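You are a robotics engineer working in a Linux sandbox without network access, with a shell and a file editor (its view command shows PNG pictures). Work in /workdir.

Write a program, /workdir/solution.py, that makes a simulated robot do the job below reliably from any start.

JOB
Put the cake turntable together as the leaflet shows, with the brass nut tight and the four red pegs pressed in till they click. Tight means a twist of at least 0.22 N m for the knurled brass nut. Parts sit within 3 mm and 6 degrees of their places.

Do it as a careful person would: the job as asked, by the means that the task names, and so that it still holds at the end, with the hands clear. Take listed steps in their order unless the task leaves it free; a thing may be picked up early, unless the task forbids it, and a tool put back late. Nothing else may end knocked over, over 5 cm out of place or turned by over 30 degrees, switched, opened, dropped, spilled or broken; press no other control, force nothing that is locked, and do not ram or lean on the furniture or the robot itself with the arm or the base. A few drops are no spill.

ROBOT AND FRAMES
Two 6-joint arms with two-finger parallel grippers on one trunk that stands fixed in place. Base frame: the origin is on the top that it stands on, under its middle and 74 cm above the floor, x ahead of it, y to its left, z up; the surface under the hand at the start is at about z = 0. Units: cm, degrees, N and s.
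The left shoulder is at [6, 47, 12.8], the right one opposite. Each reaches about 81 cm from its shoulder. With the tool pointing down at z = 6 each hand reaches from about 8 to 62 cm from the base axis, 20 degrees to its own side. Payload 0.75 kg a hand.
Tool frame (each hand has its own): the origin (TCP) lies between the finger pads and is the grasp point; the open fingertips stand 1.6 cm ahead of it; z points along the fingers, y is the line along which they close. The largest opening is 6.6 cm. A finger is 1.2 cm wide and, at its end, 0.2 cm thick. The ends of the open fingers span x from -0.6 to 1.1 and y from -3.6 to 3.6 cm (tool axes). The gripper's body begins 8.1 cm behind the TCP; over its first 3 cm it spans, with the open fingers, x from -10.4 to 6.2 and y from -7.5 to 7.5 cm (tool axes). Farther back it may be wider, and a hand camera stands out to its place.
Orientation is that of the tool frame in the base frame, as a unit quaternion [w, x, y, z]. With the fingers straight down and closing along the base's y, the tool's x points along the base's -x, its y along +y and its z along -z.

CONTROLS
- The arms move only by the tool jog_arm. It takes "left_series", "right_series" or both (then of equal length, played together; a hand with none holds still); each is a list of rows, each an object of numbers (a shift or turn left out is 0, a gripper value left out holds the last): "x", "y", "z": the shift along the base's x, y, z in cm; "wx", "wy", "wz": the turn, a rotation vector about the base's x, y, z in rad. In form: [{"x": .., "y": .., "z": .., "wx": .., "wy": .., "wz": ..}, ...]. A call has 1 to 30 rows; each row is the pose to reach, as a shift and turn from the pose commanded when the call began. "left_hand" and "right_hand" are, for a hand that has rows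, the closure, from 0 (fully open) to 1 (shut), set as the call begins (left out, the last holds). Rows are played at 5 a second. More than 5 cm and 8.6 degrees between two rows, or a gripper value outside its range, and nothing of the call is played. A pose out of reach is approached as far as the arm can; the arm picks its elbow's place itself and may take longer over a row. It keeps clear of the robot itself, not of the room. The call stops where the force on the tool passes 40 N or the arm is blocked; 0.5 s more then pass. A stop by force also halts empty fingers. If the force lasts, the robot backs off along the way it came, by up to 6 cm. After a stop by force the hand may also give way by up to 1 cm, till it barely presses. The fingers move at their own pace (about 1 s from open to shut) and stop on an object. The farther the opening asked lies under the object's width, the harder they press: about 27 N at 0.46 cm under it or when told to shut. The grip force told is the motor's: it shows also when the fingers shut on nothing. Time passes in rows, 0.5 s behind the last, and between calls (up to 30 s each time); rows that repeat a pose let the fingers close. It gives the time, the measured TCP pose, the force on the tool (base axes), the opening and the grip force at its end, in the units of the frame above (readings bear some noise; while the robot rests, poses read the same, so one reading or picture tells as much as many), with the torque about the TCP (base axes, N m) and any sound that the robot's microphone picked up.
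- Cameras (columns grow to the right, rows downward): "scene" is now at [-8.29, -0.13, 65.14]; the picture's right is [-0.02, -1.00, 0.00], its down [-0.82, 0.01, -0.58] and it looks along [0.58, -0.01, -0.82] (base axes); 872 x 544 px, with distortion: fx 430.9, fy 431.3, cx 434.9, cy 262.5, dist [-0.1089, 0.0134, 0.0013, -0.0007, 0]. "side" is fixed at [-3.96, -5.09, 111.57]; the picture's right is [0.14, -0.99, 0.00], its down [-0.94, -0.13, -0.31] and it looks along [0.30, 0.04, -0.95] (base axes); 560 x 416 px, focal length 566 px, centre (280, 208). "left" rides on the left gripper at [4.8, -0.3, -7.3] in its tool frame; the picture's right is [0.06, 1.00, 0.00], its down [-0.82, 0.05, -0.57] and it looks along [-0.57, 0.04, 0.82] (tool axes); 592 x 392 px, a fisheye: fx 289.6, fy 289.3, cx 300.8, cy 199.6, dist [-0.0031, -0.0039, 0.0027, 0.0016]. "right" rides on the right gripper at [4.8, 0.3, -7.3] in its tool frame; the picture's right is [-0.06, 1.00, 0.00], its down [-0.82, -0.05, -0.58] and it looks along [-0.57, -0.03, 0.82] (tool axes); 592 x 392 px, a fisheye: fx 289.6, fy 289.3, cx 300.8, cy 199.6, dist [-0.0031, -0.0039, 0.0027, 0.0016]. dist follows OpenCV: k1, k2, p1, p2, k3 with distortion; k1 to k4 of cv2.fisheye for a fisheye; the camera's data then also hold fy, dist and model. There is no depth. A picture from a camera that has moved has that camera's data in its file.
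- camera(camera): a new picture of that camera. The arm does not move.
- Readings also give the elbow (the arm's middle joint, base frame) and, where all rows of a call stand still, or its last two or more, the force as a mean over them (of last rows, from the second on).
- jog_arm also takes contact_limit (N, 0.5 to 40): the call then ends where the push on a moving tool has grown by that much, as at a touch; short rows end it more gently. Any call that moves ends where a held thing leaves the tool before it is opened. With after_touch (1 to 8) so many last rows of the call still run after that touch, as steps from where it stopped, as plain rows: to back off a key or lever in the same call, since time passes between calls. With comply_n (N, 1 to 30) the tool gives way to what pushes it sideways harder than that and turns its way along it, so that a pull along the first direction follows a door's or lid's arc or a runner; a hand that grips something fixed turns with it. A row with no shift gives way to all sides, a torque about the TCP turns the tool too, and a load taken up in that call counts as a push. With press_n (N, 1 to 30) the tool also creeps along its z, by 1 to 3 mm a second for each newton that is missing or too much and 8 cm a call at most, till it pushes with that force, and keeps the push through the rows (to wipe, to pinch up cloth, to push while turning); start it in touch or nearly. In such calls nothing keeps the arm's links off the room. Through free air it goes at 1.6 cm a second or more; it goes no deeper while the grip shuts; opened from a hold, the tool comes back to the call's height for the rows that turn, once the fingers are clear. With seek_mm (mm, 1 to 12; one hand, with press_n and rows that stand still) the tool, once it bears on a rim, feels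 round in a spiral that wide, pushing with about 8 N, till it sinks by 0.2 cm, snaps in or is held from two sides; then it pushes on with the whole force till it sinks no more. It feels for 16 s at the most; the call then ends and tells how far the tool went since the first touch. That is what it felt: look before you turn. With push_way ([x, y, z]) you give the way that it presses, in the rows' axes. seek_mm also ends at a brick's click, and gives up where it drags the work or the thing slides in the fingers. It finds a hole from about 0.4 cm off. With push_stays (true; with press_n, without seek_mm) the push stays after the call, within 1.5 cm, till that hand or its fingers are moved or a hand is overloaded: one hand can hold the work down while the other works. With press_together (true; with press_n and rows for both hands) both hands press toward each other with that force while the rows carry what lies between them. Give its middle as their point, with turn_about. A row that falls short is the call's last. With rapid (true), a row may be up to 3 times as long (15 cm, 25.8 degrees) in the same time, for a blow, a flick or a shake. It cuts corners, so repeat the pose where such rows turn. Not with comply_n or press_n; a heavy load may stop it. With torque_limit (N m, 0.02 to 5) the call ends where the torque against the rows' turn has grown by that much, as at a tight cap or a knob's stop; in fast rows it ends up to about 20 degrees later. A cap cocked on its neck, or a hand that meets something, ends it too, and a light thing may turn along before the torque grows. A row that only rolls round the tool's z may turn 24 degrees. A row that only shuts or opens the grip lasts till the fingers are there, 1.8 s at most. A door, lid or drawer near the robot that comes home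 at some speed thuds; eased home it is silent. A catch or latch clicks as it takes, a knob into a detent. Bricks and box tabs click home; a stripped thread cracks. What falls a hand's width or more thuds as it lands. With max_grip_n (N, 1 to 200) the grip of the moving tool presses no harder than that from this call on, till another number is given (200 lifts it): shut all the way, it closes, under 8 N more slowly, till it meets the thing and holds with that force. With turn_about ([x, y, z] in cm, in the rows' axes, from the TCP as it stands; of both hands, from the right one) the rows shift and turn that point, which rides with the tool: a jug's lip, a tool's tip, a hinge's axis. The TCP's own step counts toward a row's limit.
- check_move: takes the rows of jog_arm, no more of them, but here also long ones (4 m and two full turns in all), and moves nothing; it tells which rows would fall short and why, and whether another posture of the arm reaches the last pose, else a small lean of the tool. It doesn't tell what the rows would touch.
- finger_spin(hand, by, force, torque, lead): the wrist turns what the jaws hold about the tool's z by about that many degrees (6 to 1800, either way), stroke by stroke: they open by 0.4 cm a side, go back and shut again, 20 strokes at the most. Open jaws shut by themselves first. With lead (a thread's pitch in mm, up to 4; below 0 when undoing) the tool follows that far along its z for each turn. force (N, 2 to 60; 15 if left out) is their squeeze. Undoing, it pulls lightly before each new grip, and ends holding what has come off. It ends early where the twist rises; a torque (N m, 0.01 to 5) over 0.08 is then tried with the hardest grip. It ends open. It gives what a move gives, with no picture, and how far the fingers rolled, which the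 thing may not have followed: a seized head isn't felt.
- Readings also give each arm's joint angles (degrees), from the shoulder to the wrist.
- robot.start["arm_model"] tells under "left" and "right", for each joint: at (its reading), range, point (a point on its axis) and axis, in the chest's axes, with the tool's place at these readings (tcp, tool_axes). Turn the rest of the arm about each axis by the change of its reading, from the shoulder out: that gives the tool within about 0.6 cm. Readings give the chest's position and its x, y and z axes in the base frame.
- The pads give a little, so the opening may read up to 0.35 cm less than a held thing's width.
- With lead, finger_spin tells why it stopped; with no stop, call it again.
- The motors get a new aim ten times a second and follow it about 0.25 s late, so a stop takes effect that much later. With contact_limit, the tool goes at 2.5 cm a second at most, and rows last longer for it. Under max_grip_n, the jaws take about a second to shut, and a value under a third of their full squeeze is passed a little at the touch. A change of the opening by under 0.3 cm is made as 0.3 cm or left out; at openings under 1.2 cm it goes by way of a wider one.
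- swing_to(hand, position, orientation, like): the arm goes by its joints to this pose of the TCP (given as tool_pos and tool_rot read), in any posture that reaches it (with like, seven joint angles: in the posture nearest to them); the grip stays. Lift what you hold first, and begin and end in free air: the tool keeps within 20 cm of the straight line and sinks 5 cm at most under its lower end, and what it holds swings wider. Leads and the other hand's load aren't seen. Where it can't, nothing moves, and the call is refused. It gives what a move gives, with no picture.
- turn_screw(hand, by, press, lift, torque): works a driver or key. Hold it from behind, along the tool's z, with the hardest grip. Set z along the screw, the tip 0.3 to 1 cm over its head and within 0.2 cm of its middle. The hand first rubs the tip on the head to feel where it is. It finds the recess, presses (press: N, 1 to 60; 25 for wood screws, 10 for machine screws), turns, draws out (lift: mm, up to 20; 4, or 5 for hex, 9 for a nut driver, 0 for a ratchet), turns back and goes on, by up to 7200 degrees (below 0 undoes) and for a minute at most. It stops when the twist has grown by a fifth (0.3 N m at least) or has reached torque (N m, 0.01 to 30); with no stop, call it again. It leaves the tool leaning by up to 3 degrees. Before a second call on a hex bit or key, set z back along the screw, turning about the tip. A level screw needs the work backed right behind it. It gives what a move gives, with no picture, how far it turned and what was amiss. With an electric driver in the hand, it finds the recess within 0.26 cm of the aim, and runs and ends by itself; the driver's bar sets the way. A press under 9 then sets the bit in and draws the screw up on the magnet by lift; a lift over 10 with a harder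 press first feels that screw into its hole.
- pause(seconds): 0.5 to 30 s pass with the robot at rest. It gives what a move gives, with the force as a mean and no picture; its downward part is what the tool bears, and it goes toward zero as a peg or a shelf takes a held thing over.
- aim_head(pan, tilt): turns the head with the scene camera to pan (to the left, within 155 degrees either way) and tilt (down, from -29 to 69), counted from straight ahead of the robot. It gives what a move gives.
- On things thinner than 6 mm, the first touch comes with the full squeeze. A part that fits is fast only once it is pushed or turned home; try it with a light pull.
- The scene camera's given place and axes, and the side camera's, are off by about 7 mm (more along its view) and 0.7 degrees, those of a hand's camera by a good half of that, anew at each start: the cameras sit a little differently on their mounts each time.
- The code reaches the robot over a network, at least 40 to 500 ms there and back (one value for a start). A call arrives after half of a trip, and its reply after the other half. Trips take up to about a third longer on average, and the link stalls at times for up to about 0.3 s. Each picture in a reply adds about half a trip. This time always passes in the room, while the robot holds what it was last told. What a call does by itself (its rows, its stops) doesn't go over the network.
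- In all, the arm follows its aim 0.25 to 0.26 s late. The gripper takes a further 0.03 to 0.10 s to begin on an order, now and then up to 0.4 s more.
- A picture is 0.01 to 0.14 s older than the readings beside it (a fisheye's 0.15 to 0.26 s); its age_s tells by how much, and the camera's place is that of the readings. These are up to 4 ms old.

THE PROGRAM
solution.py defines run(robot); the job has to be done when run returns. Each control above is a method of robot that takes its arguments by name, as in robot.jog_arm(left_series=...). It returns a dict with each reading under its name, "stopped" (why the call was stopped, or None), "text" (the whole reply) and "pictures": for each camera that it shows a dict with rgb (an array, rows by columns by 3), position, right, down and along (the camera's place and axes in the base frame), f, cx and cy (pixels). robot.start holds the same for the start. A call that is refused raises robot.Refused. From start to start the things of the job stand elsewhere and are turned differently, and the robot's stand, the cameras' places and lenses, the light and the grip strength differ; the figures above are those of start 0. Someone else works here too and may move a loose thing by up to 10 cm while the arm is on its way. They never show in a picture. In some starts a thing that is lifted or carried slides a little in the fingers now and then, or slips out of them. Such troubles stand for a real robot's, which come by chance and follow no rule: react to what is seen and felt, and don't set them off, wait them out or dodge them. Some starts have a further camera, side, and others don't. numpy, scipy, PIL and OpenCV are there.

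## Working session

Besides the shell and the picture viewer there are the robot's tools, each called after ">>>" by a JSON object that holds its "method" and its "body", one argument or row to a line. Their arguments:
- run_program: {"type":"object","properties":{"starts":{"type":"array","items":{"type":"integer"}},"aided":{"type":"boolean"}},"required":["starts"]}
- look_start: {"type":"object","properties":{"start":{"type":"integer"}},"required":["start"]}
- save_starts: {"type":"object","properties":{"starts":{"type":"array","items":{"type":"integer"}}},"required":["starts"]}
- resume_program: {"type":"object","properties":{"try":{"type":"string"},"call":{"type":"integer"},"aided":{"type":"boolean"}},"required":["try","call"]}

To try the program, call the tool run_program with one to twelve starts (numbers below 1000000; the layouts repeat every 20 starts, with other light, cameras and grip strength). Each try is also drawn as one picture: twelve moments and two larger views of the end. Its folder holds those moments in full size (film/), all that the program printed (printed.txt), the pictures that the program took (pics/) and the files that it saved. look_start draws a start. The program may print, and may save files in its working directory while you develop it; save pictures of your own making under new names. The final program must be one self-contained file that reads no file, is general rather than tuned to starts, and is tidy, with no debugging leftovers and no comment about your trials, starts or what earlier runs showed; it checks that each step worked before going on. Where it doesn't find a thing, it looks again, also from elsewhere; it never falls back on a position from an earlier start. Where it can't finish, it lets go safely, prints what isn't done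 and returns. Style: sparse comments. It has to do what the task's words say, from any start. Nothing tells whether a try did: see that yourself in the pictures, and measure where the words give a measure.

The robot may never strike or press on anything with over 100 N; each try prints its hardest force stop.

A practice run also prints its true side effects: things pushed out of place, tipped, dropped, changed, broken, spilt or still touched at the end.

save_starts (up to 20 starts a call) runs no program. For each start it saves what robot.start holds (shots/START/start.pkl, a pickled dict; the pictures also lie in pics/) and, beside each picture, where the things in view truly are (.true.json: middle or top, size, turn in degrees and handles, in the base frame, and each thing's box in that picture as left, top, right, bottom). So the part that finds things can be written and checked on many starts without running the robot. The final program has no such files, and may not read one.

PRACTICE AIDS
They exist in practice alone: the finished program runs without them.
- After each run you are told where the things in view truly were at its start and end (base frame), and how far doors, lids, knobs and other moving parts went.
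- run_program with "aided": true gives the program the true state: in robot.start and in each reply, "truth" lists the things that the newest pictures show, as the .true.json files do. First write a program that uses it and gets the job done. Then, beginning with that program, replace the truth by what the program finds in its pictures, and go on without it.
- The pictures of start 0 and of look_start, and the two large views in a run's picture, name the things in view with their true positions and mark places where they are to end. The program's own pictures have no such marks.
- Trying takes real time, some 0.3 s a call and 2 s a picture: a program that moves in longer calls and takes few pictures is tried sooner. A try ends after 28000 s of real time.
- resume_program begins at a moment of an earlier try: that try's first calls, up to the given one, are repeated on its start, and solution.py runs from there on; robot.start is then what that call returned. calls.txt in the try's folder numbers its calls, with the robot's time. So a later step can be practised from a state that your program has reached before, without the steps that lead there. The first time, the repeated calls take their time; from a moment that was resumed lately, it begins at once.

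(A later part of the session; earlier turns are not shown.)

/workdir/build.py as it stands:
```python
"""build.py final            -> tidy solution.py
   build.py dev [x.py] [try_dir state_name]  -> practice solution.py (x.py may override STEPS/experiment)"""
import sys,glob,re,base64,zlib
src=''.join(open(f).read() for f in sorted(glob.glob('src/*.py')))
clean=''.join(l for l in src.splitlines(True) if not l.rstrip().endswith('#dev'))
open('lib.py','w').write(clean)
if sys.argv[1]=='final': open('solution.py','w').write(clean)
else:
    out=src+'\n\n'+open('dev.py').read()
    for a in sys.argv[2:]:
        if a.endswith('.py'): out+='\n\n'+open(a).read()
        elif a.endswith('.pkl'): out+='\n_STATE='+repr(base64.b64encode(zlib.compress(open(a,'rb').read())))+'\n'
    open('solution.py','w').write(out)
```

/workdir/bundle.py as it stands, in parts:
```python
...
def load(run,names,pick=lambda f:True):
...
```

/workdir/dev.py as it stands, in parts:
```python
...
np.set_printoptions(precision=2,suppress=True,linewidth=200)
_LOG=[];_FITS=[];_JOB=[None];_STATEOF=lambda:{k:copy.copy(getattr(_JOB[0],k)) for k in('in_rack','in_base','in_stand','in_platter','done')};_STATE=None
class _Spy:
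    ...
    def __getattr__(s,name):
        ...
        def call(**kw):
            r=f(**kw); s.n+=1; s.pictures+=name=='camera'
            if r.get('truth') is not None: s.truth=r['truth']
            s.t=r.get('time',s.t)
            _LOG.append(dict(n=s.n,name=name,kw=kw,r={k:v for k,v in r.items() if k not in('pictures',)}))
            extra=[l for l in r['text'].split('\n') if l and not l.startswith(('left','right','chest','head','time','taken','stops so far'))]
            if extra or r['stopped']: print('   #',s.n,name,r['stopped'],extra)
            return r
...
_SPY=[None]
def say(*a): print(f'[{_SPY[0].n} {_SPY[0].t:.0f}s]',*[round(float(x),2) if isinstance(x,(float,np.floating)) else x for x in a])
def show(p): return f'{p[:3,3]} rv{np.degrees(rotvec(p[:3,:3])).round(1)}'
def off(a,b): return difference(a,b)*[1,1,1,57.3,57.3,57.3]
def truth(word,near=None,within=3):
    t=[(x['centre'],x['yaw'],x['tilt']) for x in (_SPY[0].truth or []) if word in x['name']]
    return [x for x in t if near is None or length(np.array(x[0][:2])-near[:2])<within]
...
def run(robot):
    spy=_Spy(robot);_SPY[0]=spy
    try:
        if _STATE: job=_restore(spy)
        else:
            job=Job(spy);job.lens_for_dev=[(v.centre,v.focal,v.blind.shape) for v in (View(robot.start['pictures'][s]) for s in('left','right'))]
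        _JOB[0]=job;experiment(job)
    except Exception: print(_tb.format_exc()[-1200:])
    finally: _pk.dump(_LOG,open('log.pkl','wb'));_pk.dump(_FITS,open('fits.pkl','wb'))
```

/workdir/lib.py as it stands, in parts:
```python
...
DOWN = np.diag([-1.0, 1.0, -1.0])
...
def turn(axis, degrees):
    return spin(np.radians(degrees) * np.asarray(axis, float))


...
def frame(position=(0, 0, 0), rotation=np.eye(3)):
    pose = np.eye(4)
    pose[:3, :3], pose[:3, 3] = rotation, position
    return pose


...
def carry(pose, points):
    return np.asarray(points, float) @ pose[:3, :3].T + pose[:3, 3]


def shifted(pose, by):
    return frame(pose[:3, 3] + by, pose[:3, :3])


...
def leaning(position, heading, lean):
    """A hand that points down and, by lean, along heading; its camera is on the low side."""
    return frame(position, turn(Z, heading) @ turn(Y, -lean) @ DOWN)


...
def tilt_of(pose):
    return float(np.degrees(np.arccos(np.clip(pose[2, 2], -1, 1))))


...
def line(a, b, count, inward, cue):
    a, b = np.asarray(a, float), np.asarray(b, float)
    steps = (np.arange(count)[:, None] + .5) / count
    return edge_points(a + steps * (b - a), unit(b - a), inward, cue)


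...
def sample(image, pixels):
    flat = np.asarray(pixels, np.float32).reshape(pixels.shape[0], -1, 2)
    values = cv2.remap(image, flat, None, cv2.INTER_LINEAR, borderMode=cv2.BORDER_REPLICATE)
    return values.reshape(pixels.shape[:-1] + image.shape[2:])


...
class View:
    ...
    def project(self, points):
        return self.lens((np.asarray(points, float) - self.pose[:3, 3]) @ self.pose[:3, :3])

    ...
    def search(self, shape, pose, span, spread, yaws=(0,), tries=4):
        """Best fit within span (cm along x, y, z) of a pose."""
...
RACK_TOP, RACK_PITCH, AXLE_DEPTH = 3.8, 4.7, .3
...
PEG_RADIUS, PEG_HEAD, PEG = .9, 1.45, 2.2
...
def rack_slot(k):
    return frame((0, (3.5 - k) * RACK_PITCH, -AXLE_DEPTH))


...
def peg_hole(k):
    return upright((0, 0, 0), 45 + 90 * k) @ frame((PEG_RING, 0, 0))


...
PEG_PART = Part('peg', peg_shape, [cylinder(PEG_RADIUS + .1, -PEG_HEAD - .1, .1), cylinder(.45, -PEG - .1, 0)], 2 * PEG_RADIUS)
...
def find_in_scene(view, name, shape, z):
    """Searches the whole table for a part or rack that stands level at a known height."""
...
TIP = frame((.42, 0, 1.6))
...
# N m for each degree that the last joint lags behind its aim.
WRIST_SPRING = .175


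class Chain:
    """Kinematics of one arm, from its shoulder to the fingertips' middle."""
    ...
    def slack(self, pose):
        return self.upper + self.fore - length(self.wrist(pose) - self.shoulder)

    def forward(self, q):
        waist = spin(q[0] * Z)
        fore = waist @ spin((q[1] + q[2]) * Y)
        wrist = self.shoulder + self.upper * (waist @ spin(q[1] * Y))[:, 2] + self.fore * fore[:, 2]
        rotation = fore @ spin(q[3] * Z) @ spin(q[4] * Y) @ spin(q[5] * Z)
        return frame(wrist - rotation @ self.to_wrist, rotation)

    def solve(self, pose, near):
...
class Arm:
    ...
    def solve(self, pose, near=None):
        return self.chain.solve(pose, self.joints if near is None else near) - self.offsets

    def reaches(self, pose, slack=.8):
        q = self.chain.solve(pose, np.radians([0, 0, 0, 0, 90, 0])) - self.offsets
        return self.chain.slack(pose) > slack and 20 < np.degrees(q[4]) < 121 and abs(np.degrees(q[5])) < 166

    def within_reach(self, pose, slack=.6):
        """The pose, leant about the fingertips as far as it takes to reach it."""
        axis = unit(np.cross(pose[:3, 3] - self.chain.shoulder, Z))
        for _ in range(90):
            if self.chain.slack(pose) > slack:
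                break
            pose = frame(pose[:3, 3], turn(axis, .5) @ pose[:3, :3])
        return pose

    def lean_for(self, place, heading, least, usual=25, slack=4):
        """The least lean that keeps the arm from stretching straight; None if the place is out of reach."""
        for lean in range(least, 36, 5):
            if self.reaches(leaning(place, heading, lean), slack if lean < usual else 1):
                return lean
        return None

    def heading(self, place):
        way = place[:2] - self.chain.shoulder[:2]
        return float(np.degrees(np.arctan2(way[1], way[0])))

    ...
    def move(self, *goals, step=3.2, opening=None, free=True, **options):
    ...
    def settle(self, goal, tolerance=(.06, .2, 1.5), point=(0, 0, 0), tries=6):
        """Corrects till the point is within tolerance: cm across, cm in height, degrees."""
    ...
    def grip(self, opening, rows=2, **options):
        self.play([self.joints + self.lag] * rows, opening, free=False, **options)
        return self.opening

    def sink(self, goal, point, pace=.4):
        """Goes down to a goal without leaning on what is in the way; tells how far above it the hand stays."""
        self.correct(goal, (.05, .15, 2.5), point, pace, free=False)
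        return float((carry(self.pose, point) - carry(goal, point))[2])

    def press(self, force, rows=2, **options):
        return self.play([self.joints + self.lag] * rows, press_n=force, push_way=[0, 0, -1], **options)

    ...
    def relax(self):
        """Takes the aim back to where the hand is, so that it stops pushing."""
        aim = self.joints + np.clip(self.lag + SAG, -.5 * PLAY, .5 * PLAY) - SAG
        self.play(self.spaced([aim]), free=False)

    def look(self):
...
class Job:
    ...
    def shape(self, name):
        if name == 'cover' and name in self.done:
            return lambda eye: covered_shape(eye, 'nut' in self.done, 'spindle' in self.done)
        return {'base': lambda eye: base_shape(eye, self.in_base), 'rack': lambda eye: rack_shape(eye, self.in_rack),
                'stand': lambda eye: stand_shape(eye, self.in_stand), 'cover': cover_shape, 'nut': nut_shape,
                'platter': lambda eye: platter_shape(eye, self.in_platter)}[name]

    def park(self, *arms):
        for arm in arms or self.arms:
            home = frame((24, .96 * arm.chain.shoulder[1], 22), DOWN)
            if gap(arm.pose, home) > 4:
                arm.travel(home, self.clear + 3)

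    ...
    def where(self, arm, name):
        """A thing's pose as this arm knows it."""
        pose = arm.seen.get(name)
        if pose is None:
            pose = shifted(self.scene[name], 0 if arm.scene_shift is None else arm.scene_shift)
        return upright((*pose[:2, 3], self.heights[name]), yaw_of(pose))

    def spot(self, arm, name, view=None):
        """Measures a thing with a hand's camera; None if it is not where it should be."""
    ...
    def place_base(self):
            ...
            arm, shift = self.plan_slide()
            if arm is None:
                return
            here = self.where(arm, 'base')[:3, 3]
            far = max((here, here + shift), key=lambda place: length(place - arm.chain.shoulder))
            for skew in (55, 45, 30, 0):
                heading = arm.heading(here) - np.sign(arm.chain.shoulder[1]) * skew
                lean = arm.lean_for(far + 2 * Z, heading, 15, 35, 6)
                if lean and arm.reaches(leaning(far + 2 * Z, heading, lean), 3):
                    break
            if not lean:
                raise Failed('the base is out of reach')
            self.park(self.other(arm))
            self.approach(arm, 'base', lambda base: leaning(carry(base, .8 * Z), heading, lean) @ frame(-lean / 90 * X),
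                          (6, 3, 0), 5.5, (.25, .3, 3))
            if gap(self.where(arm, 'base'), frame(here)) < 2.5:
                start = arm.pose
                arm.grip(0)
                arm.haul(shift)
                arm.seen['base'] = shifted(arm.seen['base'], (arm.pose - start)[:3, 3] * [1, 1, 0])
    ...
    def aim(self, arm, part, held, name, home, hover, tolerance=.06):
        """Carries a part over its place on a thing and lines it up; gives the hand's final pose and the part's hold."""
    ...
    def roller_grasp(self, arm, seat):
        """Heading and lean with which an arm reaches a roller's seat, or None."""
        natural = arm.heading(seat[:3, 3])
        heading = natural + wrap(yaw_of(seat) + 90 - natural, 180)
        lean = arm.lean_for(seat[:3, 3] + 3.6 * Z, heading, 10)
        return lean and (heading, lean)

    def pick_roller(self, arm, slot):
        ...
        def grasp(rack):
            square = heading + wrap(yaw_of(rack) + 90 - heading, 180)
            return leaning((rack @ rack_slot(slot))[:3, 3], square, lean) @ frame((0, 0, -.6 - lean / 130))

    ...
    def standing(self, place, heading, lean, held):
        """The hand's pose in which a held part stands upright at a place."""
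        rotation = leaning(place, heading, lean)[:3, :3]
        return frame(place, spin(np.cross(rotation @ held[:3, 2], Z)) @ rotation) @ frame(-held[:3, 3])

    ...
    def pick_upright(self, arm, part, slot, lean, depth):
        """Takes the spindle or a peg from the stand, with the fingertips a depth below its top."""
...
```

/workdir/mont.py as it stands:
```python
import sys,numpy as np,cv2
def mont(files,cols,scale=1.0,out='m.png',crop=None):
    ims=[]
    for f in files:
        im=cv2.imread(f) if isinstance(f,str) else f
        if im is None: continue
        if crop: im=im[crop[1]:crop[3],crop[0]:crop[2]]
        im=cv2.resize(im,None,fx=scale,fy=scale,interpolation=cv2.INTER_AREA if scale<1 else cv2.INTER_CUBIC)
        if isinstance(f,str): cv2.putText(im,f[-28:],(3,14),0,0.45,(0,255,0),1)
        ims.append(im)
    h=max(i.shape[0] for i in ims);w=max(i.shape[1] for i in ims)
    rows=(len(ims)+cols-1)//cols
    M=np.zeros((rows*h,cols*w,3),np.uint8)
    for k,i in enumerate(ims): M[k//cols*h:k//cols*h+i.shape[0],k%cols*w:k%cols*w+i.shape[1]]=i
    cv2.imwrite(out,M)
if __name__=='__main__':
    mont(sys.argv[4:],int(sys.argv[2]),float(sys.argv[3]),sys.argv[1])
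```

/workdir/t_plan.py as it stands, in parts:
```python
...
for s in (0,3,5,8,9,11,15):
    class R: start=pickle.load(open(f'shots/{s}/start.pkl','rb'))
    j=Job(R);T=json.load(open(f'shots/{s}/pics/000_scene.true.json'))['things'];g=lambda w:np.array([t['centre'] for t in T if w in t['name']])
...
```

View /workdir/runs/021_start23/film.png

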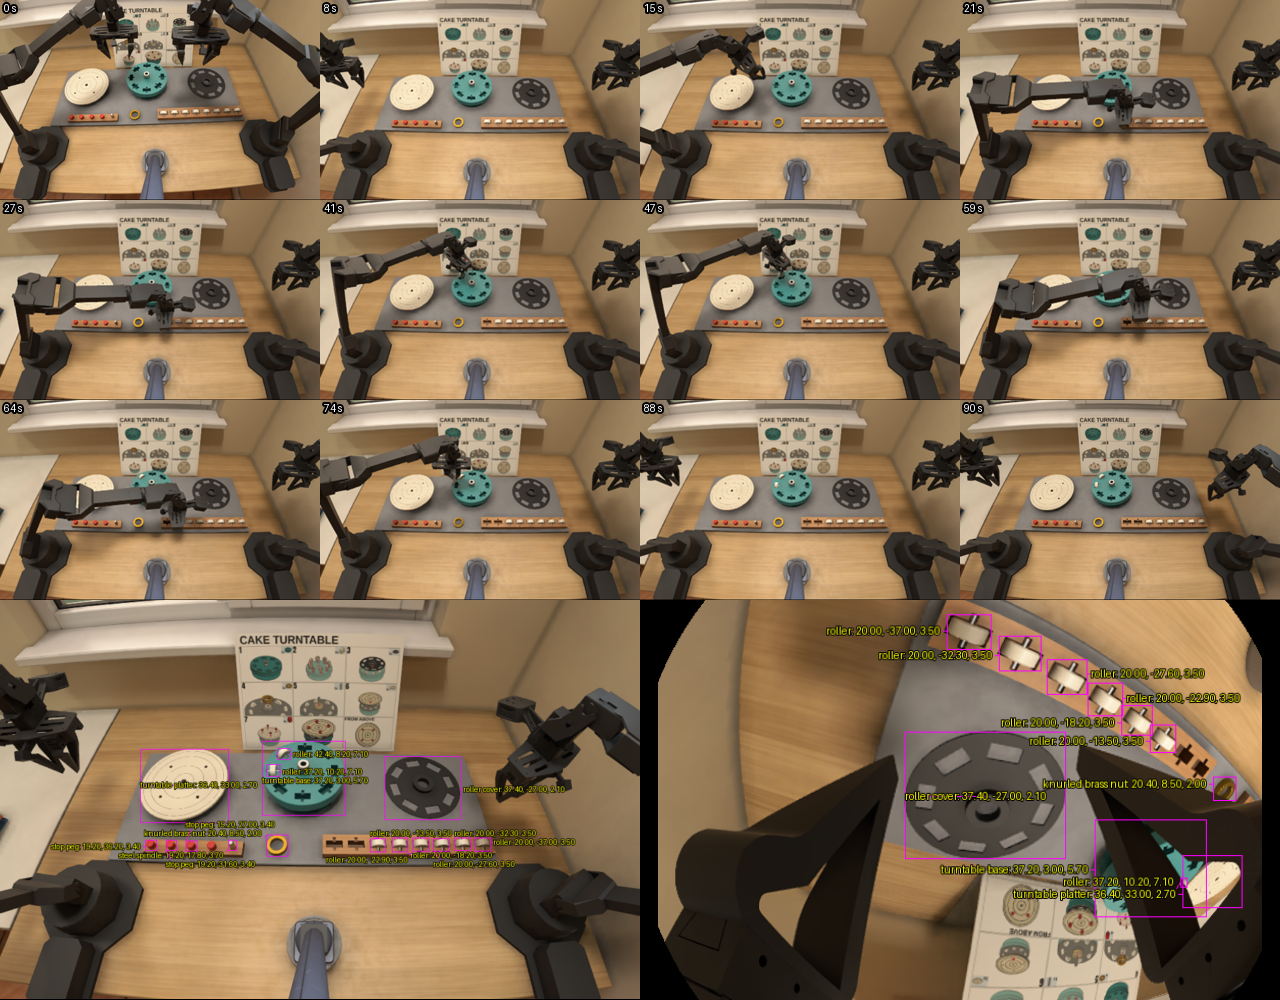

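```bash
cd /workdir; python3 - <<'E'
import pickle,numpy as np
L=pickle.load(open('runs/021_start23/log.pkl','rb'))
for l in L[-2:]:
    r=l['r'];print(l['n'],r['right_tool_pos'],r['right_tool_rot'],r['right_joint angles'],r['right_elbow'])
print([list(np.round(list(x.values()),2)) for x in L[-1]['kw']['right_series']][:9])
import glob
for f in sorted(glob.glob('runs/021*/log.pkl')):
    L=pickle.load(open(f,'rb'))
    for s in('left','right'):
        e=np.array([l['r'][s+'_elbow'] for l in L if s+'_elbow' in l['r']])
        k=np.argmax(abs(e[:,1]));print(f[5:16],s,e[k],e[:,0].min(),end=' | ')
    print()
E
python3 mont.py m1.png 3 0.36 runs/021_start20/v03{40,45,50}*held* runs/021_start20/v0359* runs/021_start20/v037*held* runs/021_start20/v0385* 2>/dev/null; ls runs/021_start20 | sed -n '/v033/,/v0390/p' | tr '\n' ' '
```

```text
65 [24.09, -45.37, 23.9] [0.008, 0.0, 1.0, 0.005] [4.7, -34.4, 0.0, 118.7, 0.4, 94.7, 4.7] [-6.01, -48.01, 40.91]
66 [22.8, -36.35, 20.93] [0.008, -0.224, 0.974, 0.021] [30.4, -31.6, 0.0, 122.7, 2.0, 87.4, 4.3] [-3.21, -52.41, 41.5]
[[np.float64(-0.15), np.float64(0.89), np.float64(-0.22), np.float64(0.0), np.float64(-0.0), np.float64(0.05)], [np.float64(-0.41), np.float64(2.33), np.float64(-0.63), np.float64(0.01), np.float64(-0.01), np.float64(0.11)], [np.float64(-0.81), np.float64(4.55), np.float64(-1.26), np.float64(0.02), np.float64(-0.01), np.float64(0.22)], [np.float64(-0.96), np.float64(6.89), np.float64(-2.45), np.float64(0.02), np.float64(0.01), np.float64(0.33)], [np.float64(-1.4), np.float64(9.13), np.float64(-3.1), np.float64(0.03), np.float64(-0.0), np.float64(0.45)], [np.float64(-1.84), np.float64(11.37), np.float64(-3.74), np.float64(0.03), np.float64(-0.01), np.float64(0.56)], [np.float64(-2.28), np.float64(13.59), np.float64(-4.4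), np.float64(0.04), np.float64(-0.02), np.float64(0.67)], [np.float64(-2.42), np.float64(16.13), np.float64(-4.43), np.float64(0.06), np.float64(-0.05), np.float64(0.78)], [np.float64(-2.88), np.float64(18.37), np.float64(-5.09), np.float64(0.06), np.float64(-0.06), np.float64(0.89)]]
021_start20 left [20.4  54.32 38.8 ] -6.42 | 021_start20 right [  0.92 -49.81  42.79] -6.5 | 
021_start21 left [19.61 53.89 39.31] -6.21 | 021_start21 right [ -1.2  -51.39  42.22] -6.2 | 
021_start22 left [-1.6  53.61 41.68] -6.0 | 021_start22 right [ -0.68 -51.    42.4 ] -6.09 | 
021_start23 left [-5.49 48.12 41.11] -5.49 | 021_start23 right [ -3.21 -52.41  41.5 ] -6.01 | 
021_start28 left [-1.72 54.19 41.53] -6.11 | 021_start28 right [ -2.5 -52.1  41.7] -6.3 | 
021_start29 left [-0.29 51.99 42.3 ] -5.91 | 021_start29 right [ -0.  -50.   42.6] -5.8 | 
v0331_stand.jpg v0333_stand.jpg v0337_held.jpg v0337_platter.jpg v0341_held.jpg v0341_platter.jpg v0346_held.jpg v0346_platter.jpg v0359_platter.jpg v0361_stand.jpg v0363_stand.jpg v0365_stand.jpg v0369_held.jpg v0369_platter.jpg v0372_held.jpg v0372_platter.jpg v0385_platter.jpg v0387_stand.jpg v0389_stand.jpg v0392_stand.jpg v0396_held.jpg v0396_platter.jpg v0402_held.jpg v0402_platter.jpg v0407_held.jpg v0407_platter.jpg v0418_platter.jpg v0420_stand.jpg v0422_stand.jpg v0424_stand.jpg v0428_held.jpg v0428_platter.jpg v0434_held.jpg v0434_platter.jpg v0445_platter.jpg 
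```

```bash
cd /workdir; python3 - <<'E'
import pickle,cv2,numpy as np,glob,re
from mont import mont
ims=[]
for run in ('021_start20','021_start29'):
    F=pickle.load(open(f'runs/{run}/fits.pkl','rb'))
    txt=open(f'runs/{run}/printed.txt').read()
    ns=[int(x) for x in re.findall(r'\[(\d+) \d+s\] ===== pegdown',txt)]
    for n in ns:
        f=[f for f in F if f['name']=='held' and f['n']<=n][-1]
        p=sorted(glob.glob(f'runs/{run}/pics/*_left.png'))
        p=[x for x in p if int(x.split('/')[-1].split('_')[0])==f['number']]
        im=cv2.imread(p[0])[110:290,200:400]
        im=cv2.resize(im,None,fx=1.6,fy=1.6,interpolation=cv2.INTER_CUBIC);cv2.putText(im,f"{run[-2:]} {f['n']}",(3,14),0,.5,(0,255,0));ims.append(im)
mont(ims,4,1,'m1.png')
E
```

```text
Traceback (most recent call last):
  File "<stdin>", line 12, in <module>
IndexError: list index out of range
```

View /workdir/m1.png

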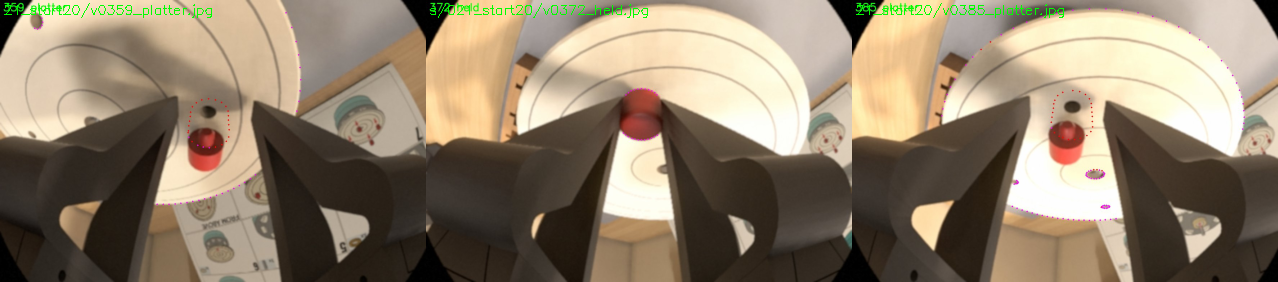

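```bash
cd /workdir; ls runs/021_start20/pics | tail -3; python3 - <<'E'
import pickle,cv2,numpy as np,glob,re
from mont import mont
ims=[]
for run in ('021_start20','021_start29'):
    F=pickle.load(open(f'runs/{run}/fits.pkl','rb'))
    txt=open(f'runs/{run}/printed.txt').read()
    ns=[int(x) for x in re.findall(r'\[(\d+) \d+s\] ===== pegdown',txt)]
    for n in ns:
        f=[f for f in F if f['name']=='held' and f['n']<=n][-1]
        im=cv2.imread(f"runs/{run}/v{f['n']:04d}_held.jpg")[170:430,450:750]
        cv2.putText(im,f"{run[-2:]} {f['n']} {f['number']}",(3,14),0,.5,(0,255,0));ims.append(im)
mont(ims,4,1,'m1.png')
E
```

```text
480_left.png
491_left.json
491_left.png
```

View /workdir/m1.png

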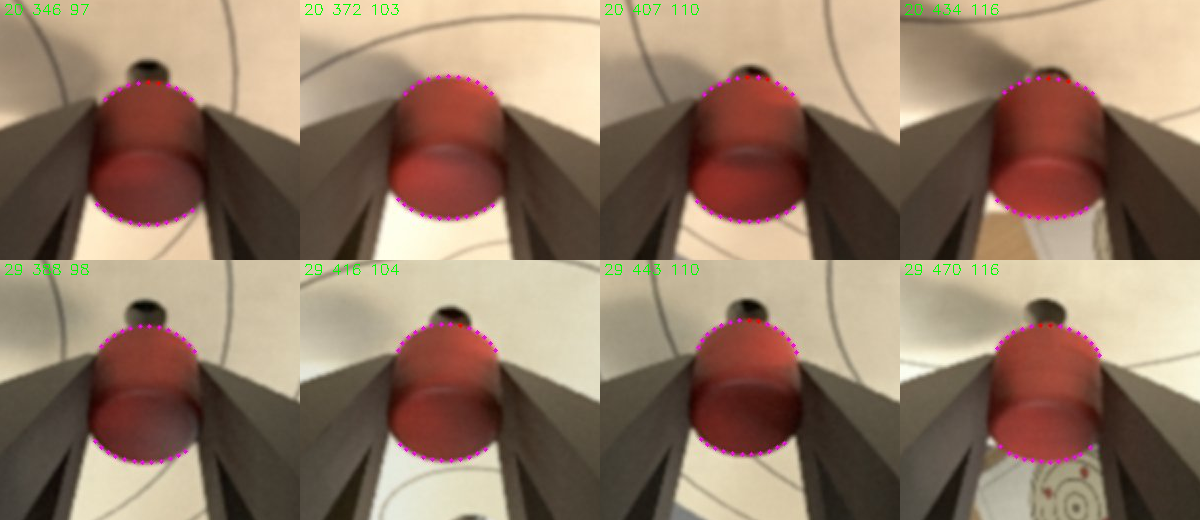

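```bash
cd /workdir; cat > dig.py <<'E'
import sys,re,glob,pickle
pat=sys.argv[1]
for d in sorted(x for a in sys.argv[2:] for x in glob.glob(f'runs/{a}*')):
    f=glob.glob(d+'/said.txt') or glob.glob(d+'/printed.txt')
    print('==',d)
    for l in open(f[0]):
        if re.search(pat,l): print(re.sub(r'\s+',' ',l.rstrip())[:170])
E
python3 dig.py 'scene|drag|   #(?!.*snap)' 021 | grep -v "^\[[3-6] " | cut -c1-150; python3 - <<'E'
import pickle,cv2,numpy as np
from lib import *
from mont import mont
ims=[]
for s in range(20):
    st=pickle.load(open(f'shots/{s}/start.pkl','rb'));v=View(st['pictures']['scene'])
    xs,ys=np.arange(66,14,-.25),np.arange(-50,-72,-.25)
    im=sample(v.rgb,v.project(np.stack(np.broadcast_arrays(xs[:,None],ys,0),-1)))[:,:,::-1].astype(np.uint8).copy()
    cv2.line(im,(40,0),(40,20),(0,255,0));cv2.line(im,(40,190),(40,210),(0,255,0));cv2.putText(im,str(s),(3,14),0,.5,(0,255,0));ims.append(im)
mont(ims,10,1.3,'m1.png')
E
```

```text
== runs/021_start20
[15 23s] drag left [-2.86 5.28 -0. ] -110.59 35 2.61
 # 258 jog_arm stopped in row 30 (left hand): the torque grew by the amount asked; the commanded pose is now the measured one ['stopped in row 30 (lef
 # 288 jog_arm stopped in row 2 (left hand): it sank and bears again, or is held from two sides; the commanded pose is now the measured one ['the left
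== runs/021_start21
[15 22s] drag left [-2.01 2.56 -0. ] -106.87 30 2.68
 # 250 jog_arm stopped in row 3 (left hand): the torque grew by the amount asked; the commanded pose is now the measured one ['stopped in row 3 (left 
 # 288 jog_arm stopped in row 30 (left hand): the torque grew by the amount asked; the commanded pose is now the measured one ['stopped in row 30 (lef
 # 306 jog_arm stopped in row 6 (left hand): the torque grew by the amount asked; the commanded pose is now the measured one ['stopped in row 6 (left 
 # 338 jog_arm stopped in row 2 (left hand): it sank and bears again, or is held from two sides; the commanded pose is now the measured one ['the left
== runs/021_start22
[15 25s] drag left [-1.69 2.17 -0. ] -107.12 25 2.65
 # 280 jog_arm stopped in row 3 (left hand): the torque grew by the amount asked; the commanded pose is now the measured one ['stopped in row 3 (left 
== runs/021_start23
 # 66 jog_arm stopped in row 7 (right hand): the arm was blocked (upper arm on something outside); the commanded pose is now the measured one ['the ri
== runs/021_start28
 # 148 jog_arm None ['the right upper arm leant on something, up to 14 N']
 # 281 jog_arm stopped in row 15 (left hand): the torque grew by the amount asked; the commanded pose is now the measured one ['stopped in row 15 (lef
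== runs/021_start29
[15 27s] drag left [-3.09 7.11 -0. ] -109.53 35 2.64
 # 254 jog_arm stopped in row 28 (left hand): the torque grew by the amount asked; the commanded pose is now the measured one ['stopped in row 28 (lef
 # 294 jog_arm stopped in row 3 (left hand): the torque grew by the amount asked; the commanded pose is now the measured one ['stopped in row 3 (left 
 # 335 jog_arm None ['the left tool went since the first touch: [-0.09, 0.05, -0.12]']
```

View /workdir/m1.png

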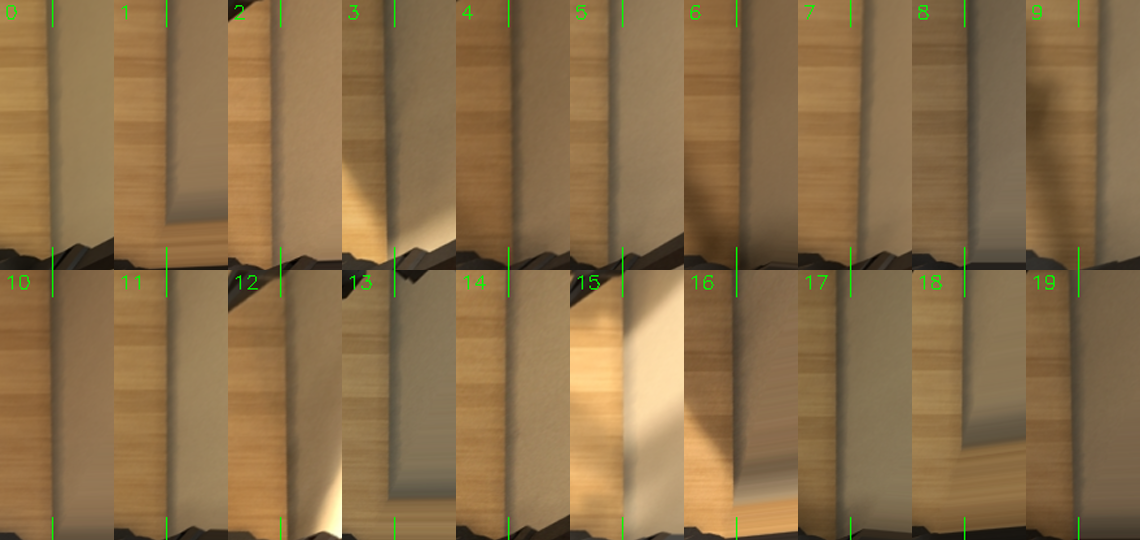

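```bash
cd /workdir; python3 - <<'E'
import re,glob,numpy as np
for d in sorted(glob.glob('runs/021*')):
    t=open(d+'/printed.txt').read()
    print(d[-2:],'down',re.findall(r'\] down ([-\d.]+)',t),'w',re.findall(r'width (1\.[23]\d*) ',t))
    print('   seated z',[x.split()[2] for x in re.findall(r'seated \[(.*?)\]',t)])
    print('   nut',[(x[0].split()[2],x[1]) for x in re.findall(r'\] nut \[(.*?)\] \d+ [\d.]+ \[\(\[[-\d., ]*?([\d.]+)\]',t)])
    print('   stroke',re.findall(r'stroke ([-\d.]+) [\d.]+ ([-\d.]+)',t))
E
python3 dig.py 'insert' 021_start2[0129]; python3 dig.py 'tighten' 021_start21 021_start29 | tr '\n' ' '
```

```text
20 down ['0.57', '0.5', '0.61', '0.74', '0.67', '0.33', '0.29', '0.15'] w ['1.27', '1.27', '1.27', '1.27', '1.27', '1.27', '1.27', '1.27']
   seated z ['0.17', '0.18', '0.03', '0.05', '0.03', '0.19', '0.14', '0.23']
   nut [('3.09', '9.9'), ('2.76', '9.7'), ('2.66', '9.6'), ('2.51', '9.4')]
   stroke [('159.68', '0.04'), ('159.33', '0.06'), ('158.97', '0.03'), ('123.36', '0.49')]
21 down ['0.71', '0.52', '0.78', '0.51', '0.24', '0.67', '0.67', '0.61'] w ['1.3', '1.3', '1.3', '1.3', '1.3', '1.3', '1.3', '1.3']
   seated z ['0.12', '0.15', '0.23', '0.14', '0.12', '0.17', '0.04', '0.15']
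   nut [('2.92', '9.9'), ('2.92', '9.9'), ('2.73', '9.7'), ('2.6', '9.6'), ('2.55', '9.4'), ('2.43', '9.4')]
   stroke [('159.06', '0.07'), ('-142.3', '0.28'), ('159.62', '0.04'), ('159.24', '0.06'), ('119.23', '0.15'), ('-141.42', '0.44')]
22 down ['0.71', '0.33', '0.76', '0.28', '0.64', '0.44', '0.15', '0.21'] w ['1.29', '1.29', '1.29', '1.29', '1.29', '1.29', '1.29', '1.29']
   seated z ['0.11', '0.1', '0.03', '0.13', '0.15', '0.05', '0.12', '0.1']
   nut [('2.9', '9.9'), ('2.71', '9.7'), ('2.69', '9.6'), ('2.5', '9.4')]
   stroke [('159.38', '0.08'), ('159.25', '0.08'), ('158.95', '0.08'), ('143.3', '0.45')]
23 down ['0.59', '0.52'] w ['1.28', '1.28']
   seated z ['0.05', '0.11']
   nut []
   stroke []
28 down ['0.85', '0.46', '0.25', '0.58', '0.19', '0.7', '0.28', '0.4'] w ['1.3', '1.27', '1.27', '1.27', '1.3', '1.3', '1.27', '1.27']
   seated z ['0.23', '0.12', '0.08', '0.23', '0.18', '0.18', '0.11', '0.14']
   nut [('3.12', '10.0'), ('2.9', '9.8'), ('2.8', '9.7'), ('2.62', '9.5'), ('2.5', '9.4')]
   stroke [('159.72', '0.02'), ('158.57', '0.08'), ('159.64', '0.06'), ('159.19', '0.03'), ('-30.49', '0.44')]
29 down ['0.16', '0.73', '0.12', '0.51', '0.16', '0.6', '0.36', '0.4'] w ['1.29', '1.29', '1.29', '1.29', '1.29', '1.29', '1.29', '1.29']
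   seated z ['0.16', '0.12', '0.04', '0.11', '0.02', '-0.57', '0.04', '0.17']
   nut [('2.91', '9.9'), ('2.72', '9.8'), ('2.56', '9.6'), ('2.56', '9.4'), ('2.54', '9.4')]
   stroke [('159.46', '0.07'), ('126.32', '0.06'), ('158.81', '0.05'), ('159.57', '0.02'), ('-154.62', '0.45')]
== runs/021_start20
[206 275s] insert 2.43 1.46 [ 0.07 -0.13 -1.46] [2.8 5.7 2.2]
[207 277s] inserted [ 0.07 -0.2 -0.03] [2.5 5. 4.2]
[287 406s] insert 2.43 2.21 [-0.03 0.13 -2.21] [ 8.1 -12.5 4.9]
[288 415s] inserted [-0.14 0.38 -0.14] [ 3.1 -2.1 -0.6]
== runs/021_start21
[216 317s] insert 2.43 1.55 [ 0.05 0.01 -1.55] [1.7 3.1 1.6]
[217 319s] inserted [-0.06 -0.12 -0.02] [6.4 8.9 7.8]
[337 521s] insert 2.43 2.25 [-0.14 0.09 -2.25] [ 5.3 -7.4 5.6]
[338 526s] inserted [-0.14 0.08 -0.08] [-1.3 1.2 0.7]
== runs/021_start22
[223 362s] insert 2.43 1.78 [-0. 0.06 -1.78] [10.5 14.4 -0.6]
[224 364s] inserted [-0.01 0.06 -0.13] [11.3 16.4 0.3]
[308 529s] insert 2.43 1.75 [-0.09 0.08 -1.75] [ 9.8 -12.4 1.3]
[309 531s] inserted [-0.19 0.1 -0.5 ] [ 9.7 -10.5 4. ]
== runs/021_start29
[216 376s] insert 2.43 1.53 [ 0.03 0.04 -1.53] [1.4 2.3 2.6]
[217 378s] inserted [ 0.14 0.09 -0.13] [-4.7 -7.6 2.3]
[334 605s] insert 2.43 2.3 [ 0.09 0.02 -2.3 ] [ 5.4 -7.1 2.2]
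[335 624s] inserted [ 0.04 0.15 -0.08] [-0.1 3.4 2.3]
== runs/021_start21 [251 372s] tighten -152.28 0.05 [252 373s] tighten -150.42 0.13 [253 375s] tighten -148.41 0.11 [254 376s] tighten -147.0 0.2 [255 377s] tighten -145.57 0.26 [256 378s] tighten -144.83 0.29 [257 379s] tighten -143.78 0.25 [258 380s] tighten -142.3 0.28 [289 456s] tighten 107.24 0.08 [290 457s] tighten 109.25 0.18 [291 458s] tighten 110.4 0.19 [292 459s] tighten 112.44 0.14 [293 460s] tighten 114.39 0.19 [294 461s] tighten 115.81 0.16 [295 462s] tighten 117.62 0.18 [296 464s] tighten 119.23 0.15 [307 481s] tighten -143.73 0.29 [308 482s] tighten -142.85 0.35 [309 483s] tighten -142.15 0.35 [310 484s] tighten -141.98 0.38 [311 485s] tighten -141.42 0.44 == runs/021_start29 [255 454s] tighten 111.35 0.1 [256 455s] tighten 113.62 0.08 [257 456s] tighten 116.06 0.09 [258 458s] tighten 117.67 0.11 [259 459s] tighten 120.11 0.11 [260 460s] tighten 122.34 0.13 [261 462s] tighten 123.79 0.11 [262 463s] tighten 126.32 0.06 [295 546s] tighten -156.27 0.37 [296 547s] tighten -155.69 0.37 [297 548s] tighten -155.21 0.4 [298 549s] tighten -154.88 0.41 [299 550s] tighten -154.62 0.45 
```

```bash
cd /workdir; python3 - <<'E'
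import pickle,numpy as np,glob
from lib import *
st=pickle.load(open('shots/3/start.pkl','rb'));m=st['arm_model']['left']
print(m['range'],m['at'])
c=Chain(st,'left')
out=[]
for f in sorted(glob.glob('runs/021*/log.pkl')):
    L=pickle.load(open(f,'rb'))
    q=np.array([l['r']['left_joint angles'] for l in L if 'left_joint angles' in l['r']]);print(q.min(0),q.max(0))
r=L[-30]['r'];w,x,y,z=r['left_tool_rot']
print(r['left_joint angles'],np.degrees(c.solve(frame(r['left_tool_pos'],Rotation.from_quat([x,y,z,w]).as_matrix())@TIP,np.radians([0,0,0,0,90,0]))).round(1))
E
```

```text
[[-175.0, 175.0], [-104.0, 70.0], [0.0, 0.0], [2.0, 178.0], [-175.0, 175.0], [-105.0, 126.0], [-175.0, 175.0]] [53.73, 27.8, 0.0, 45.57, 0.0, 107.56, 53.48]
[ -28.   -35.3    0.    37.2   -8.7   21.9 -159.7] [ 69.9  44.3   0.  155.1 132.6 109.3 160.4]
[ -26.8  -34.8    0.    44.1  -10.6   24.5 -159.7] [ 71.4  45.5   0.  153.8 131.9 109.4 161.5]
[ -27.3  -37.2    0.    41.1  -10.6   23.5 -159.6] [ 71.1  45.2   0.  155.1 120.5 105.4 160.3]
[  4.9 -33.4   0.   49.1 -11.7  54.4 -19.7] [ 76.3  42.3   0.  117.7   1.4 103.   55.3]
[ -26.   -36.2    0.    47.2   -9.1   27.5 -159.9] [ 73.   44.8   0.  154.6 121.6 109.1 160.7]
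[ -18.   -34.1    0.    35.5   -9.1   22.  -159.7] [ 70.7  51.4   0.  147.8 122.3 101.4 160.4]Traceback (most recent call last):
  File "<stdin>", line 10, in <module>
KeyError: 'left_tool_rot'
```

```bash
cd /workdir; python3 - <<'E'
s=open('src/e_arm.py').read()
s=s.replace('''WRIST_SPRING = .175
''','''WRIST_SPRING = .175
# The elbow may stand out this far to the right of the right shoulder, where the wall is.
ELBOW_ROOM = 9
''')
s=s.replace('''    def forward(self, q):
''','''    def cramped(self, pose):
        """Whether the folded arm would swing its elbow too far out to the right."""
        waist, lift = self.solve(pose, np.zeros(6))[:2]
        return self.shoulder[1] < 0 and (6.5 - self.upper * np.sin(lift)) * np.sin(waist) + 4 * np.cos(waist) > ELBOW_ROOM

    def forward(self, q):
''')
s=s.replace('''        return self.chain.slack(pose) > slack and 20 < np.degrees(q[4]) < 121 and abs(np.degrees(q[5])) < 166
''','''        elbow, _, bend, roll = np.degrees(q[2:])
        return self.chain.slack(pose) > slack and elbow < 153 and 20 < bend < 121 and abs(roll) < 166 and not self.chain.cramped(pose)
''')
s=s.replace('''            if self.chain.slack(pose) > slack:
                break
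            pose = frame(pose[:3, 3], turn(axis, .5) @ pose[:3, :3])
''','''            outward = (self.chain.slack(pose) < slack) - int(self.chain.cramped(pose))
            if not outward:
                break
            pose = frame(pose[:3, 3], turn(axis, .5 * outward) @ pose[:3, :3])
''')
s=s.replace('''        """The least lean that keeps the arm from stretching straight; None if the place is out of reach."""
        for lean in range(least, 36, 5):
''','''        """The lean nearest to least that leaves the arm neither straight nor cramped; None if there is none."""
        for lean in (*range(least, 36, 5), *range(least - 5, -31, -5)):
''')
open('src/e_arm.py','w').write(s)
s=open('src/f_job.py').read()
s=s.replace("frame((24, .96","frame((29, .96")
s=s.replace("return lean and (heading, lean)","return None if lean is None else (heading, lean)")
s=s.replace("-.6 - lean / 130","-.6 - abs(lean) / 130")
s=s.replace("if lean and arm.reaches(leaning(far","if lean is not None and arm.reaches(leaning(far").replace("            if not lean:\n","            if lean is None:\n")
open('src/f_job.py','w').write(s)
s=open('dev.py').read()
s=s.replace("_LOG=[];","_OUT=open('said.txt','w',buffering=1)\ndef note(*a): print(*a,file=_OUT)\n_LOG=[];")
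s=s.replace("if extra or r['stopped']: print('   #',s.n,name,r['stopped'],extra)","if extra or r['stopped']: note('   #',s.n,name,[e.replace('; the commanded pose is now the measured one','') for e in extra or [r['stopped']]])")
s=s.replace("def say(*a): print(","def say(*a): note(")
s=s.replace("print(_tb.format_exc()[-1200:])","note(_tb.format_exc());print(_tb.format_exc()[-400:])")
open('dev.py','w').write(s)
E
python3 build.py dev; python3 - <<'E'
import pickle,numpy as np
from lib import *
class R: pass
for s in (3,16,18,9):
    r=R();r.start=pickle.load(open(f'/workdir/shots/{s}/start.pkl','rb'))
    job=Job(r);v=View(r.start['pictures']['scene'])
    rack=find_in_scene(v,'rack',job.shape('rack'),RACK_TOP).pose
    print(s,rack[:3,3].round(1),[job.roller_grasp(job.right,rack@rack_slot(k))[1] for k in range(8)])
    a=job.right
    for k in (3,5,7):
        h,l=job.roller_grasp(a,rack@rack_slot(k));g=leaning((rack@rack_slot(k))[:3,3]+.7*Z,h,l)
        print('   ',[round(tilt_of(a.within_reach(shifted(g,z*Z))@frame(rotation=DOWN))) for z in (0,2.5,7,10)],end='')
    print()
E
```

```text
3 [ 20.4 -19.6   4.2] [10, 10, 10, 10, 10, 0, 35, 20]
    [10, 10, 10, 10]    [0, 0, 3, 5]    [20, 20, 16, 17]
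16 [ 20.1 -20.7   3.7] [10, 10, 10, 10, 10, -5, 30, 20]
    [10, 10, 10, 10]    [5, 5, 6, 9]    [20, 20, 20, 20]
18 [ 20.4 -20.9   3.5] [10, 10, 10, 10, 10, -5, 30, 20]
    [10, 10, 10, 10]    [5, 5, 6, 9]    [20, 20, 20, 20]
9 [ 26.1 -25.7   3.7] [10, 10, 10, 10, 10, 10, 10, 10]
    [10, 10, 10, 10]    [10, 10, 9, 8]    [10, 10, 10, 10]
```

```bash
cd /workdir; python3 - <<'E'
s=open('src/e_arm.py').read()
s=s.replace('''        for lean in (*range(least, 36, 5), *range(least - 5, -31, -5)):
''','''        for lean in range(least, -36, -5) if self.chain.cramped(leaning(place, heading, least)) else range(least, 36, 5):
''')
open('src/e_arm.py','w').write(s)
E
python3 build.py dev; python3 - <<'E'
import pickle,numpy as np
from lib import *
class R: pass
for s in (3,16,18,9,0,5):
    r=R();r.start=pickle.load(open(f'/workdir/shots/{s}/start.pkl','rb'))
    job=Job(r);v=View(r.start['pictures']['scene'])
    rack=find_in_scene(v,'rack',job.shape('rack'),RACK_TOP).pose
    print(s,rack[:3,3].round(1),[job.roller_grasp(job.right,rack@rack_slot(k))[1] for k in range(8)],end='')
    a=job.right
    for k in (5,6,7):
        h,l=job.roller_grasp(a,rack@rack_slot(k));g=leaning((rack@rack_slot(k))[:3,3]+.7*Z,h,l)
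        print(' ',[round(tilt_of(a.within_reach(shifted(g,z*Z))@frame(rotation=DOWN))) for z in (0,2.5,7,10)],end='')
    print()
E
```

```text
3 [ 20.4 -19.6   4.2] [10, 10, 10, 10, 10, 0, -10, -25]  [0, 0, 3, 5]  [10, 10, 14, 16]  [25, 25, 26, 28]
16 [ 20.1 -20.7   3.7] [10, 10, 10, 10, 10, -5, -15, -25]  [5, 5, 6, 9]  [15, 15, 17, 20]  [25, 25, 27, 30]
18 [ 20.4 -20.9   3.5] [10, 10, 10, 10, 10, -5, -15, -25]  [5, 5, 6, 9]  [15, 15, 17, 20]  [25, 25, 27, 30]
9 [ 26.1 -25.7   3.7] [10, 10, 10, 10, 10, 10, 10, 10]  [10, 10, 9, 8]  [10, 10, 10, 10]  [10, 10, 10, 10]
0 [ 25.4 -20.8   3.6] [10, 10, 10, 10, 10, 10, 10, 10]  [10, 10, 10, 8]  [10, 10, 9, 8]  [10, 10, 10, 10]
5 [ 25.7 -19.7   2.9] [10, 10, 10, 10, 10, 10, 10, 10]  [10, 10, 10, 10]  [10, 10, 9, 8]  [10, 10, 10, 10]
```

```bash
cd /workdir; cat > x2.py <<'E'
def experiment(job):
    self=job;arm=self.left;self.park(self.right)
    for k,e in enumerate([(.3,0),(0,.3),(-.3,0),(0,-.3)]):
        hole=(self.where(arm,'platter')@peg_hole(k))[:3,3];heading=arm.heading(hole);lean=25
        held=self.pick_upright(arm,PEG_PART,max(self.in_stand),lean,.95)
        first=held
        home=lambda platter,held:self.standing(carry(platter@peg_hole(k),PEG_HEAD*Z),heading,lean,held)
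        for attempt in range(3):
            goal,held=self.aim(arm,PEG_PART,held,'platter',home,PEG-PEG_HEAD+.6,.04)
            say('EXP drift',off(held,first))
            point=carry(held,-PEG*Z)
            if not attempt:
                goal=shifted(goal,(self.where(arm,'platter')@peg_hole(k))[:3,:3]@np.r_[e,0])
                arm.settle(shifted(goal,1.3*Z),(.05,.3,1.5),point,4)
            arm.sink(goal,point,.25);v=arm.look()
            say('EXP sunk',k,e,carry(goal,point)-carry(arm.pose,point),arm.force,truth('peg',hole,2),truth('platter'))
            arm.press(17,seek_mm=4);snapped='snap' in str(arm.reply.get('heard'));v=arm.look()
            say('EXP seek',carry(goal,point)-carry(arm.pose,point),arm.force,truth('peg',hole,2),truth('platter'))
            if not snapped and arm.reply['stopped']:
                arm.press(17,8);snapped='snap' in str(arm.reply.get('heard'))
            arm.relax()
            if snapped: break
            arm.move(shifted(arm.pose,1.5*Z),step=.5)
        arm.grip(3.3);arm.move(arm.within_reach(shifted(arm.pose,3*Z)),step=1.5);self.in_platter.add(k);self.spot(arm,'platter')
        say('EXP end',truth('peg',hole,2),truth('platter'))
E
ls runs/021_start20/s*pegs*; python3 build.py dev x2.py runs/021_start20/s*_pegs.pkl
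```

```text
runs/021_start20/s0326_pegs.pkl
```

>>> {"method": "resume_program", "body": {
  "try": "021_start20",
  "call": 326,
  "aided": true
}}

```text
start 20: the program ran to its end; ended at 792 s after 204 calls; force stops 0; side effects: none; picture: runs/022_start20/film.png
truly, at the start (base frame, cm): turntable base middle [39.5, -2.4, 5.7], turned -84.0 degrees; roller middle [24.0, -4.0, 3.5], turned 0.0 degrees; roller middle [24.1, -8.7, 3.5], turned 0.0 degrees; roller middle [24.1, -13.4, 3.5], turned 0.0 degrees; roller middle [24.1, -18.1, 3.5], turned 0.0 degrees; roller middle [24.2, -22.8, 3.5], turned 0.0 degrees; roller middle [24.2, -27.5, 3.5], turned 0.0 degrees; roller middle [24.2, -32.2, 3.5], turned 0.0 degrees; roller middle [24.3, -36.9, 3.5], turned 0.0 degrees; roller cover middle [41.6, -26.8, 2.1], turned -80.0 degrees; steel spindle middle [23.1, 17.8, 3.7], turned -90.0 degrees; turntable platter middle [40.1, 33.2, 2.7], turned -90.0 degrees; knurled brass nut middle [24.3, 8.5, 2.0], turned -90.0 degrees; stop peg middle [22.9, 36.2, 3.4], turned -90.0 degrees; stop peg middle [23.0, 31.6, 3.4], turned -90.0 degrees; stop peg middle [23.0, 27.0, 3.4], turned -90.0 degrees
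truly, at the end (base frame, cm): turntable base middle [36.3, 2.5, 5.7], turned -85.0 degrees; roller middle [41.0, 8.1, 7.1], turned 50.0 degrees; roller middle [35.7, 9.9, 7.1], turned 95.0 degrees; roller middle [43.7, 3.2, 7.1], turned 5.0 degrees; roller middle [30.7, 7.2, 7.1], turned -40.0 degrees; roller middle [42.0, -2.1, 7.1], turned -40.0 degrees; roller middle [29.1, 1.8, 7.1], turned 5.0 degrees; roller middle [37.0, -4.9, 7.1], turned -85.0 degrees; roller middle [31.6, -3.2, 7.1], turned 50.0 degrees; roller cover middle [36.4, 2.5, 8.1], turned -38.0 degrees; steel spindle middle [36.4, 2.5, 9.3], turned -106.0 degrees; turntable platter middle [36.4, 2.5, 9.9], turned -84.0 degrees; knurled brass nut middle [36.3, 2.5, 9.4], turned -106.0 degrees; stop peg middle [40.1, 6.2, 12.1], turned 8.0 degrees; stop peg middle [31.2, 6.7, 11.7], turned -101.0 degrees; stop peg middle [32.2, -2.6, 11.7], turned -104.0 degrees
```

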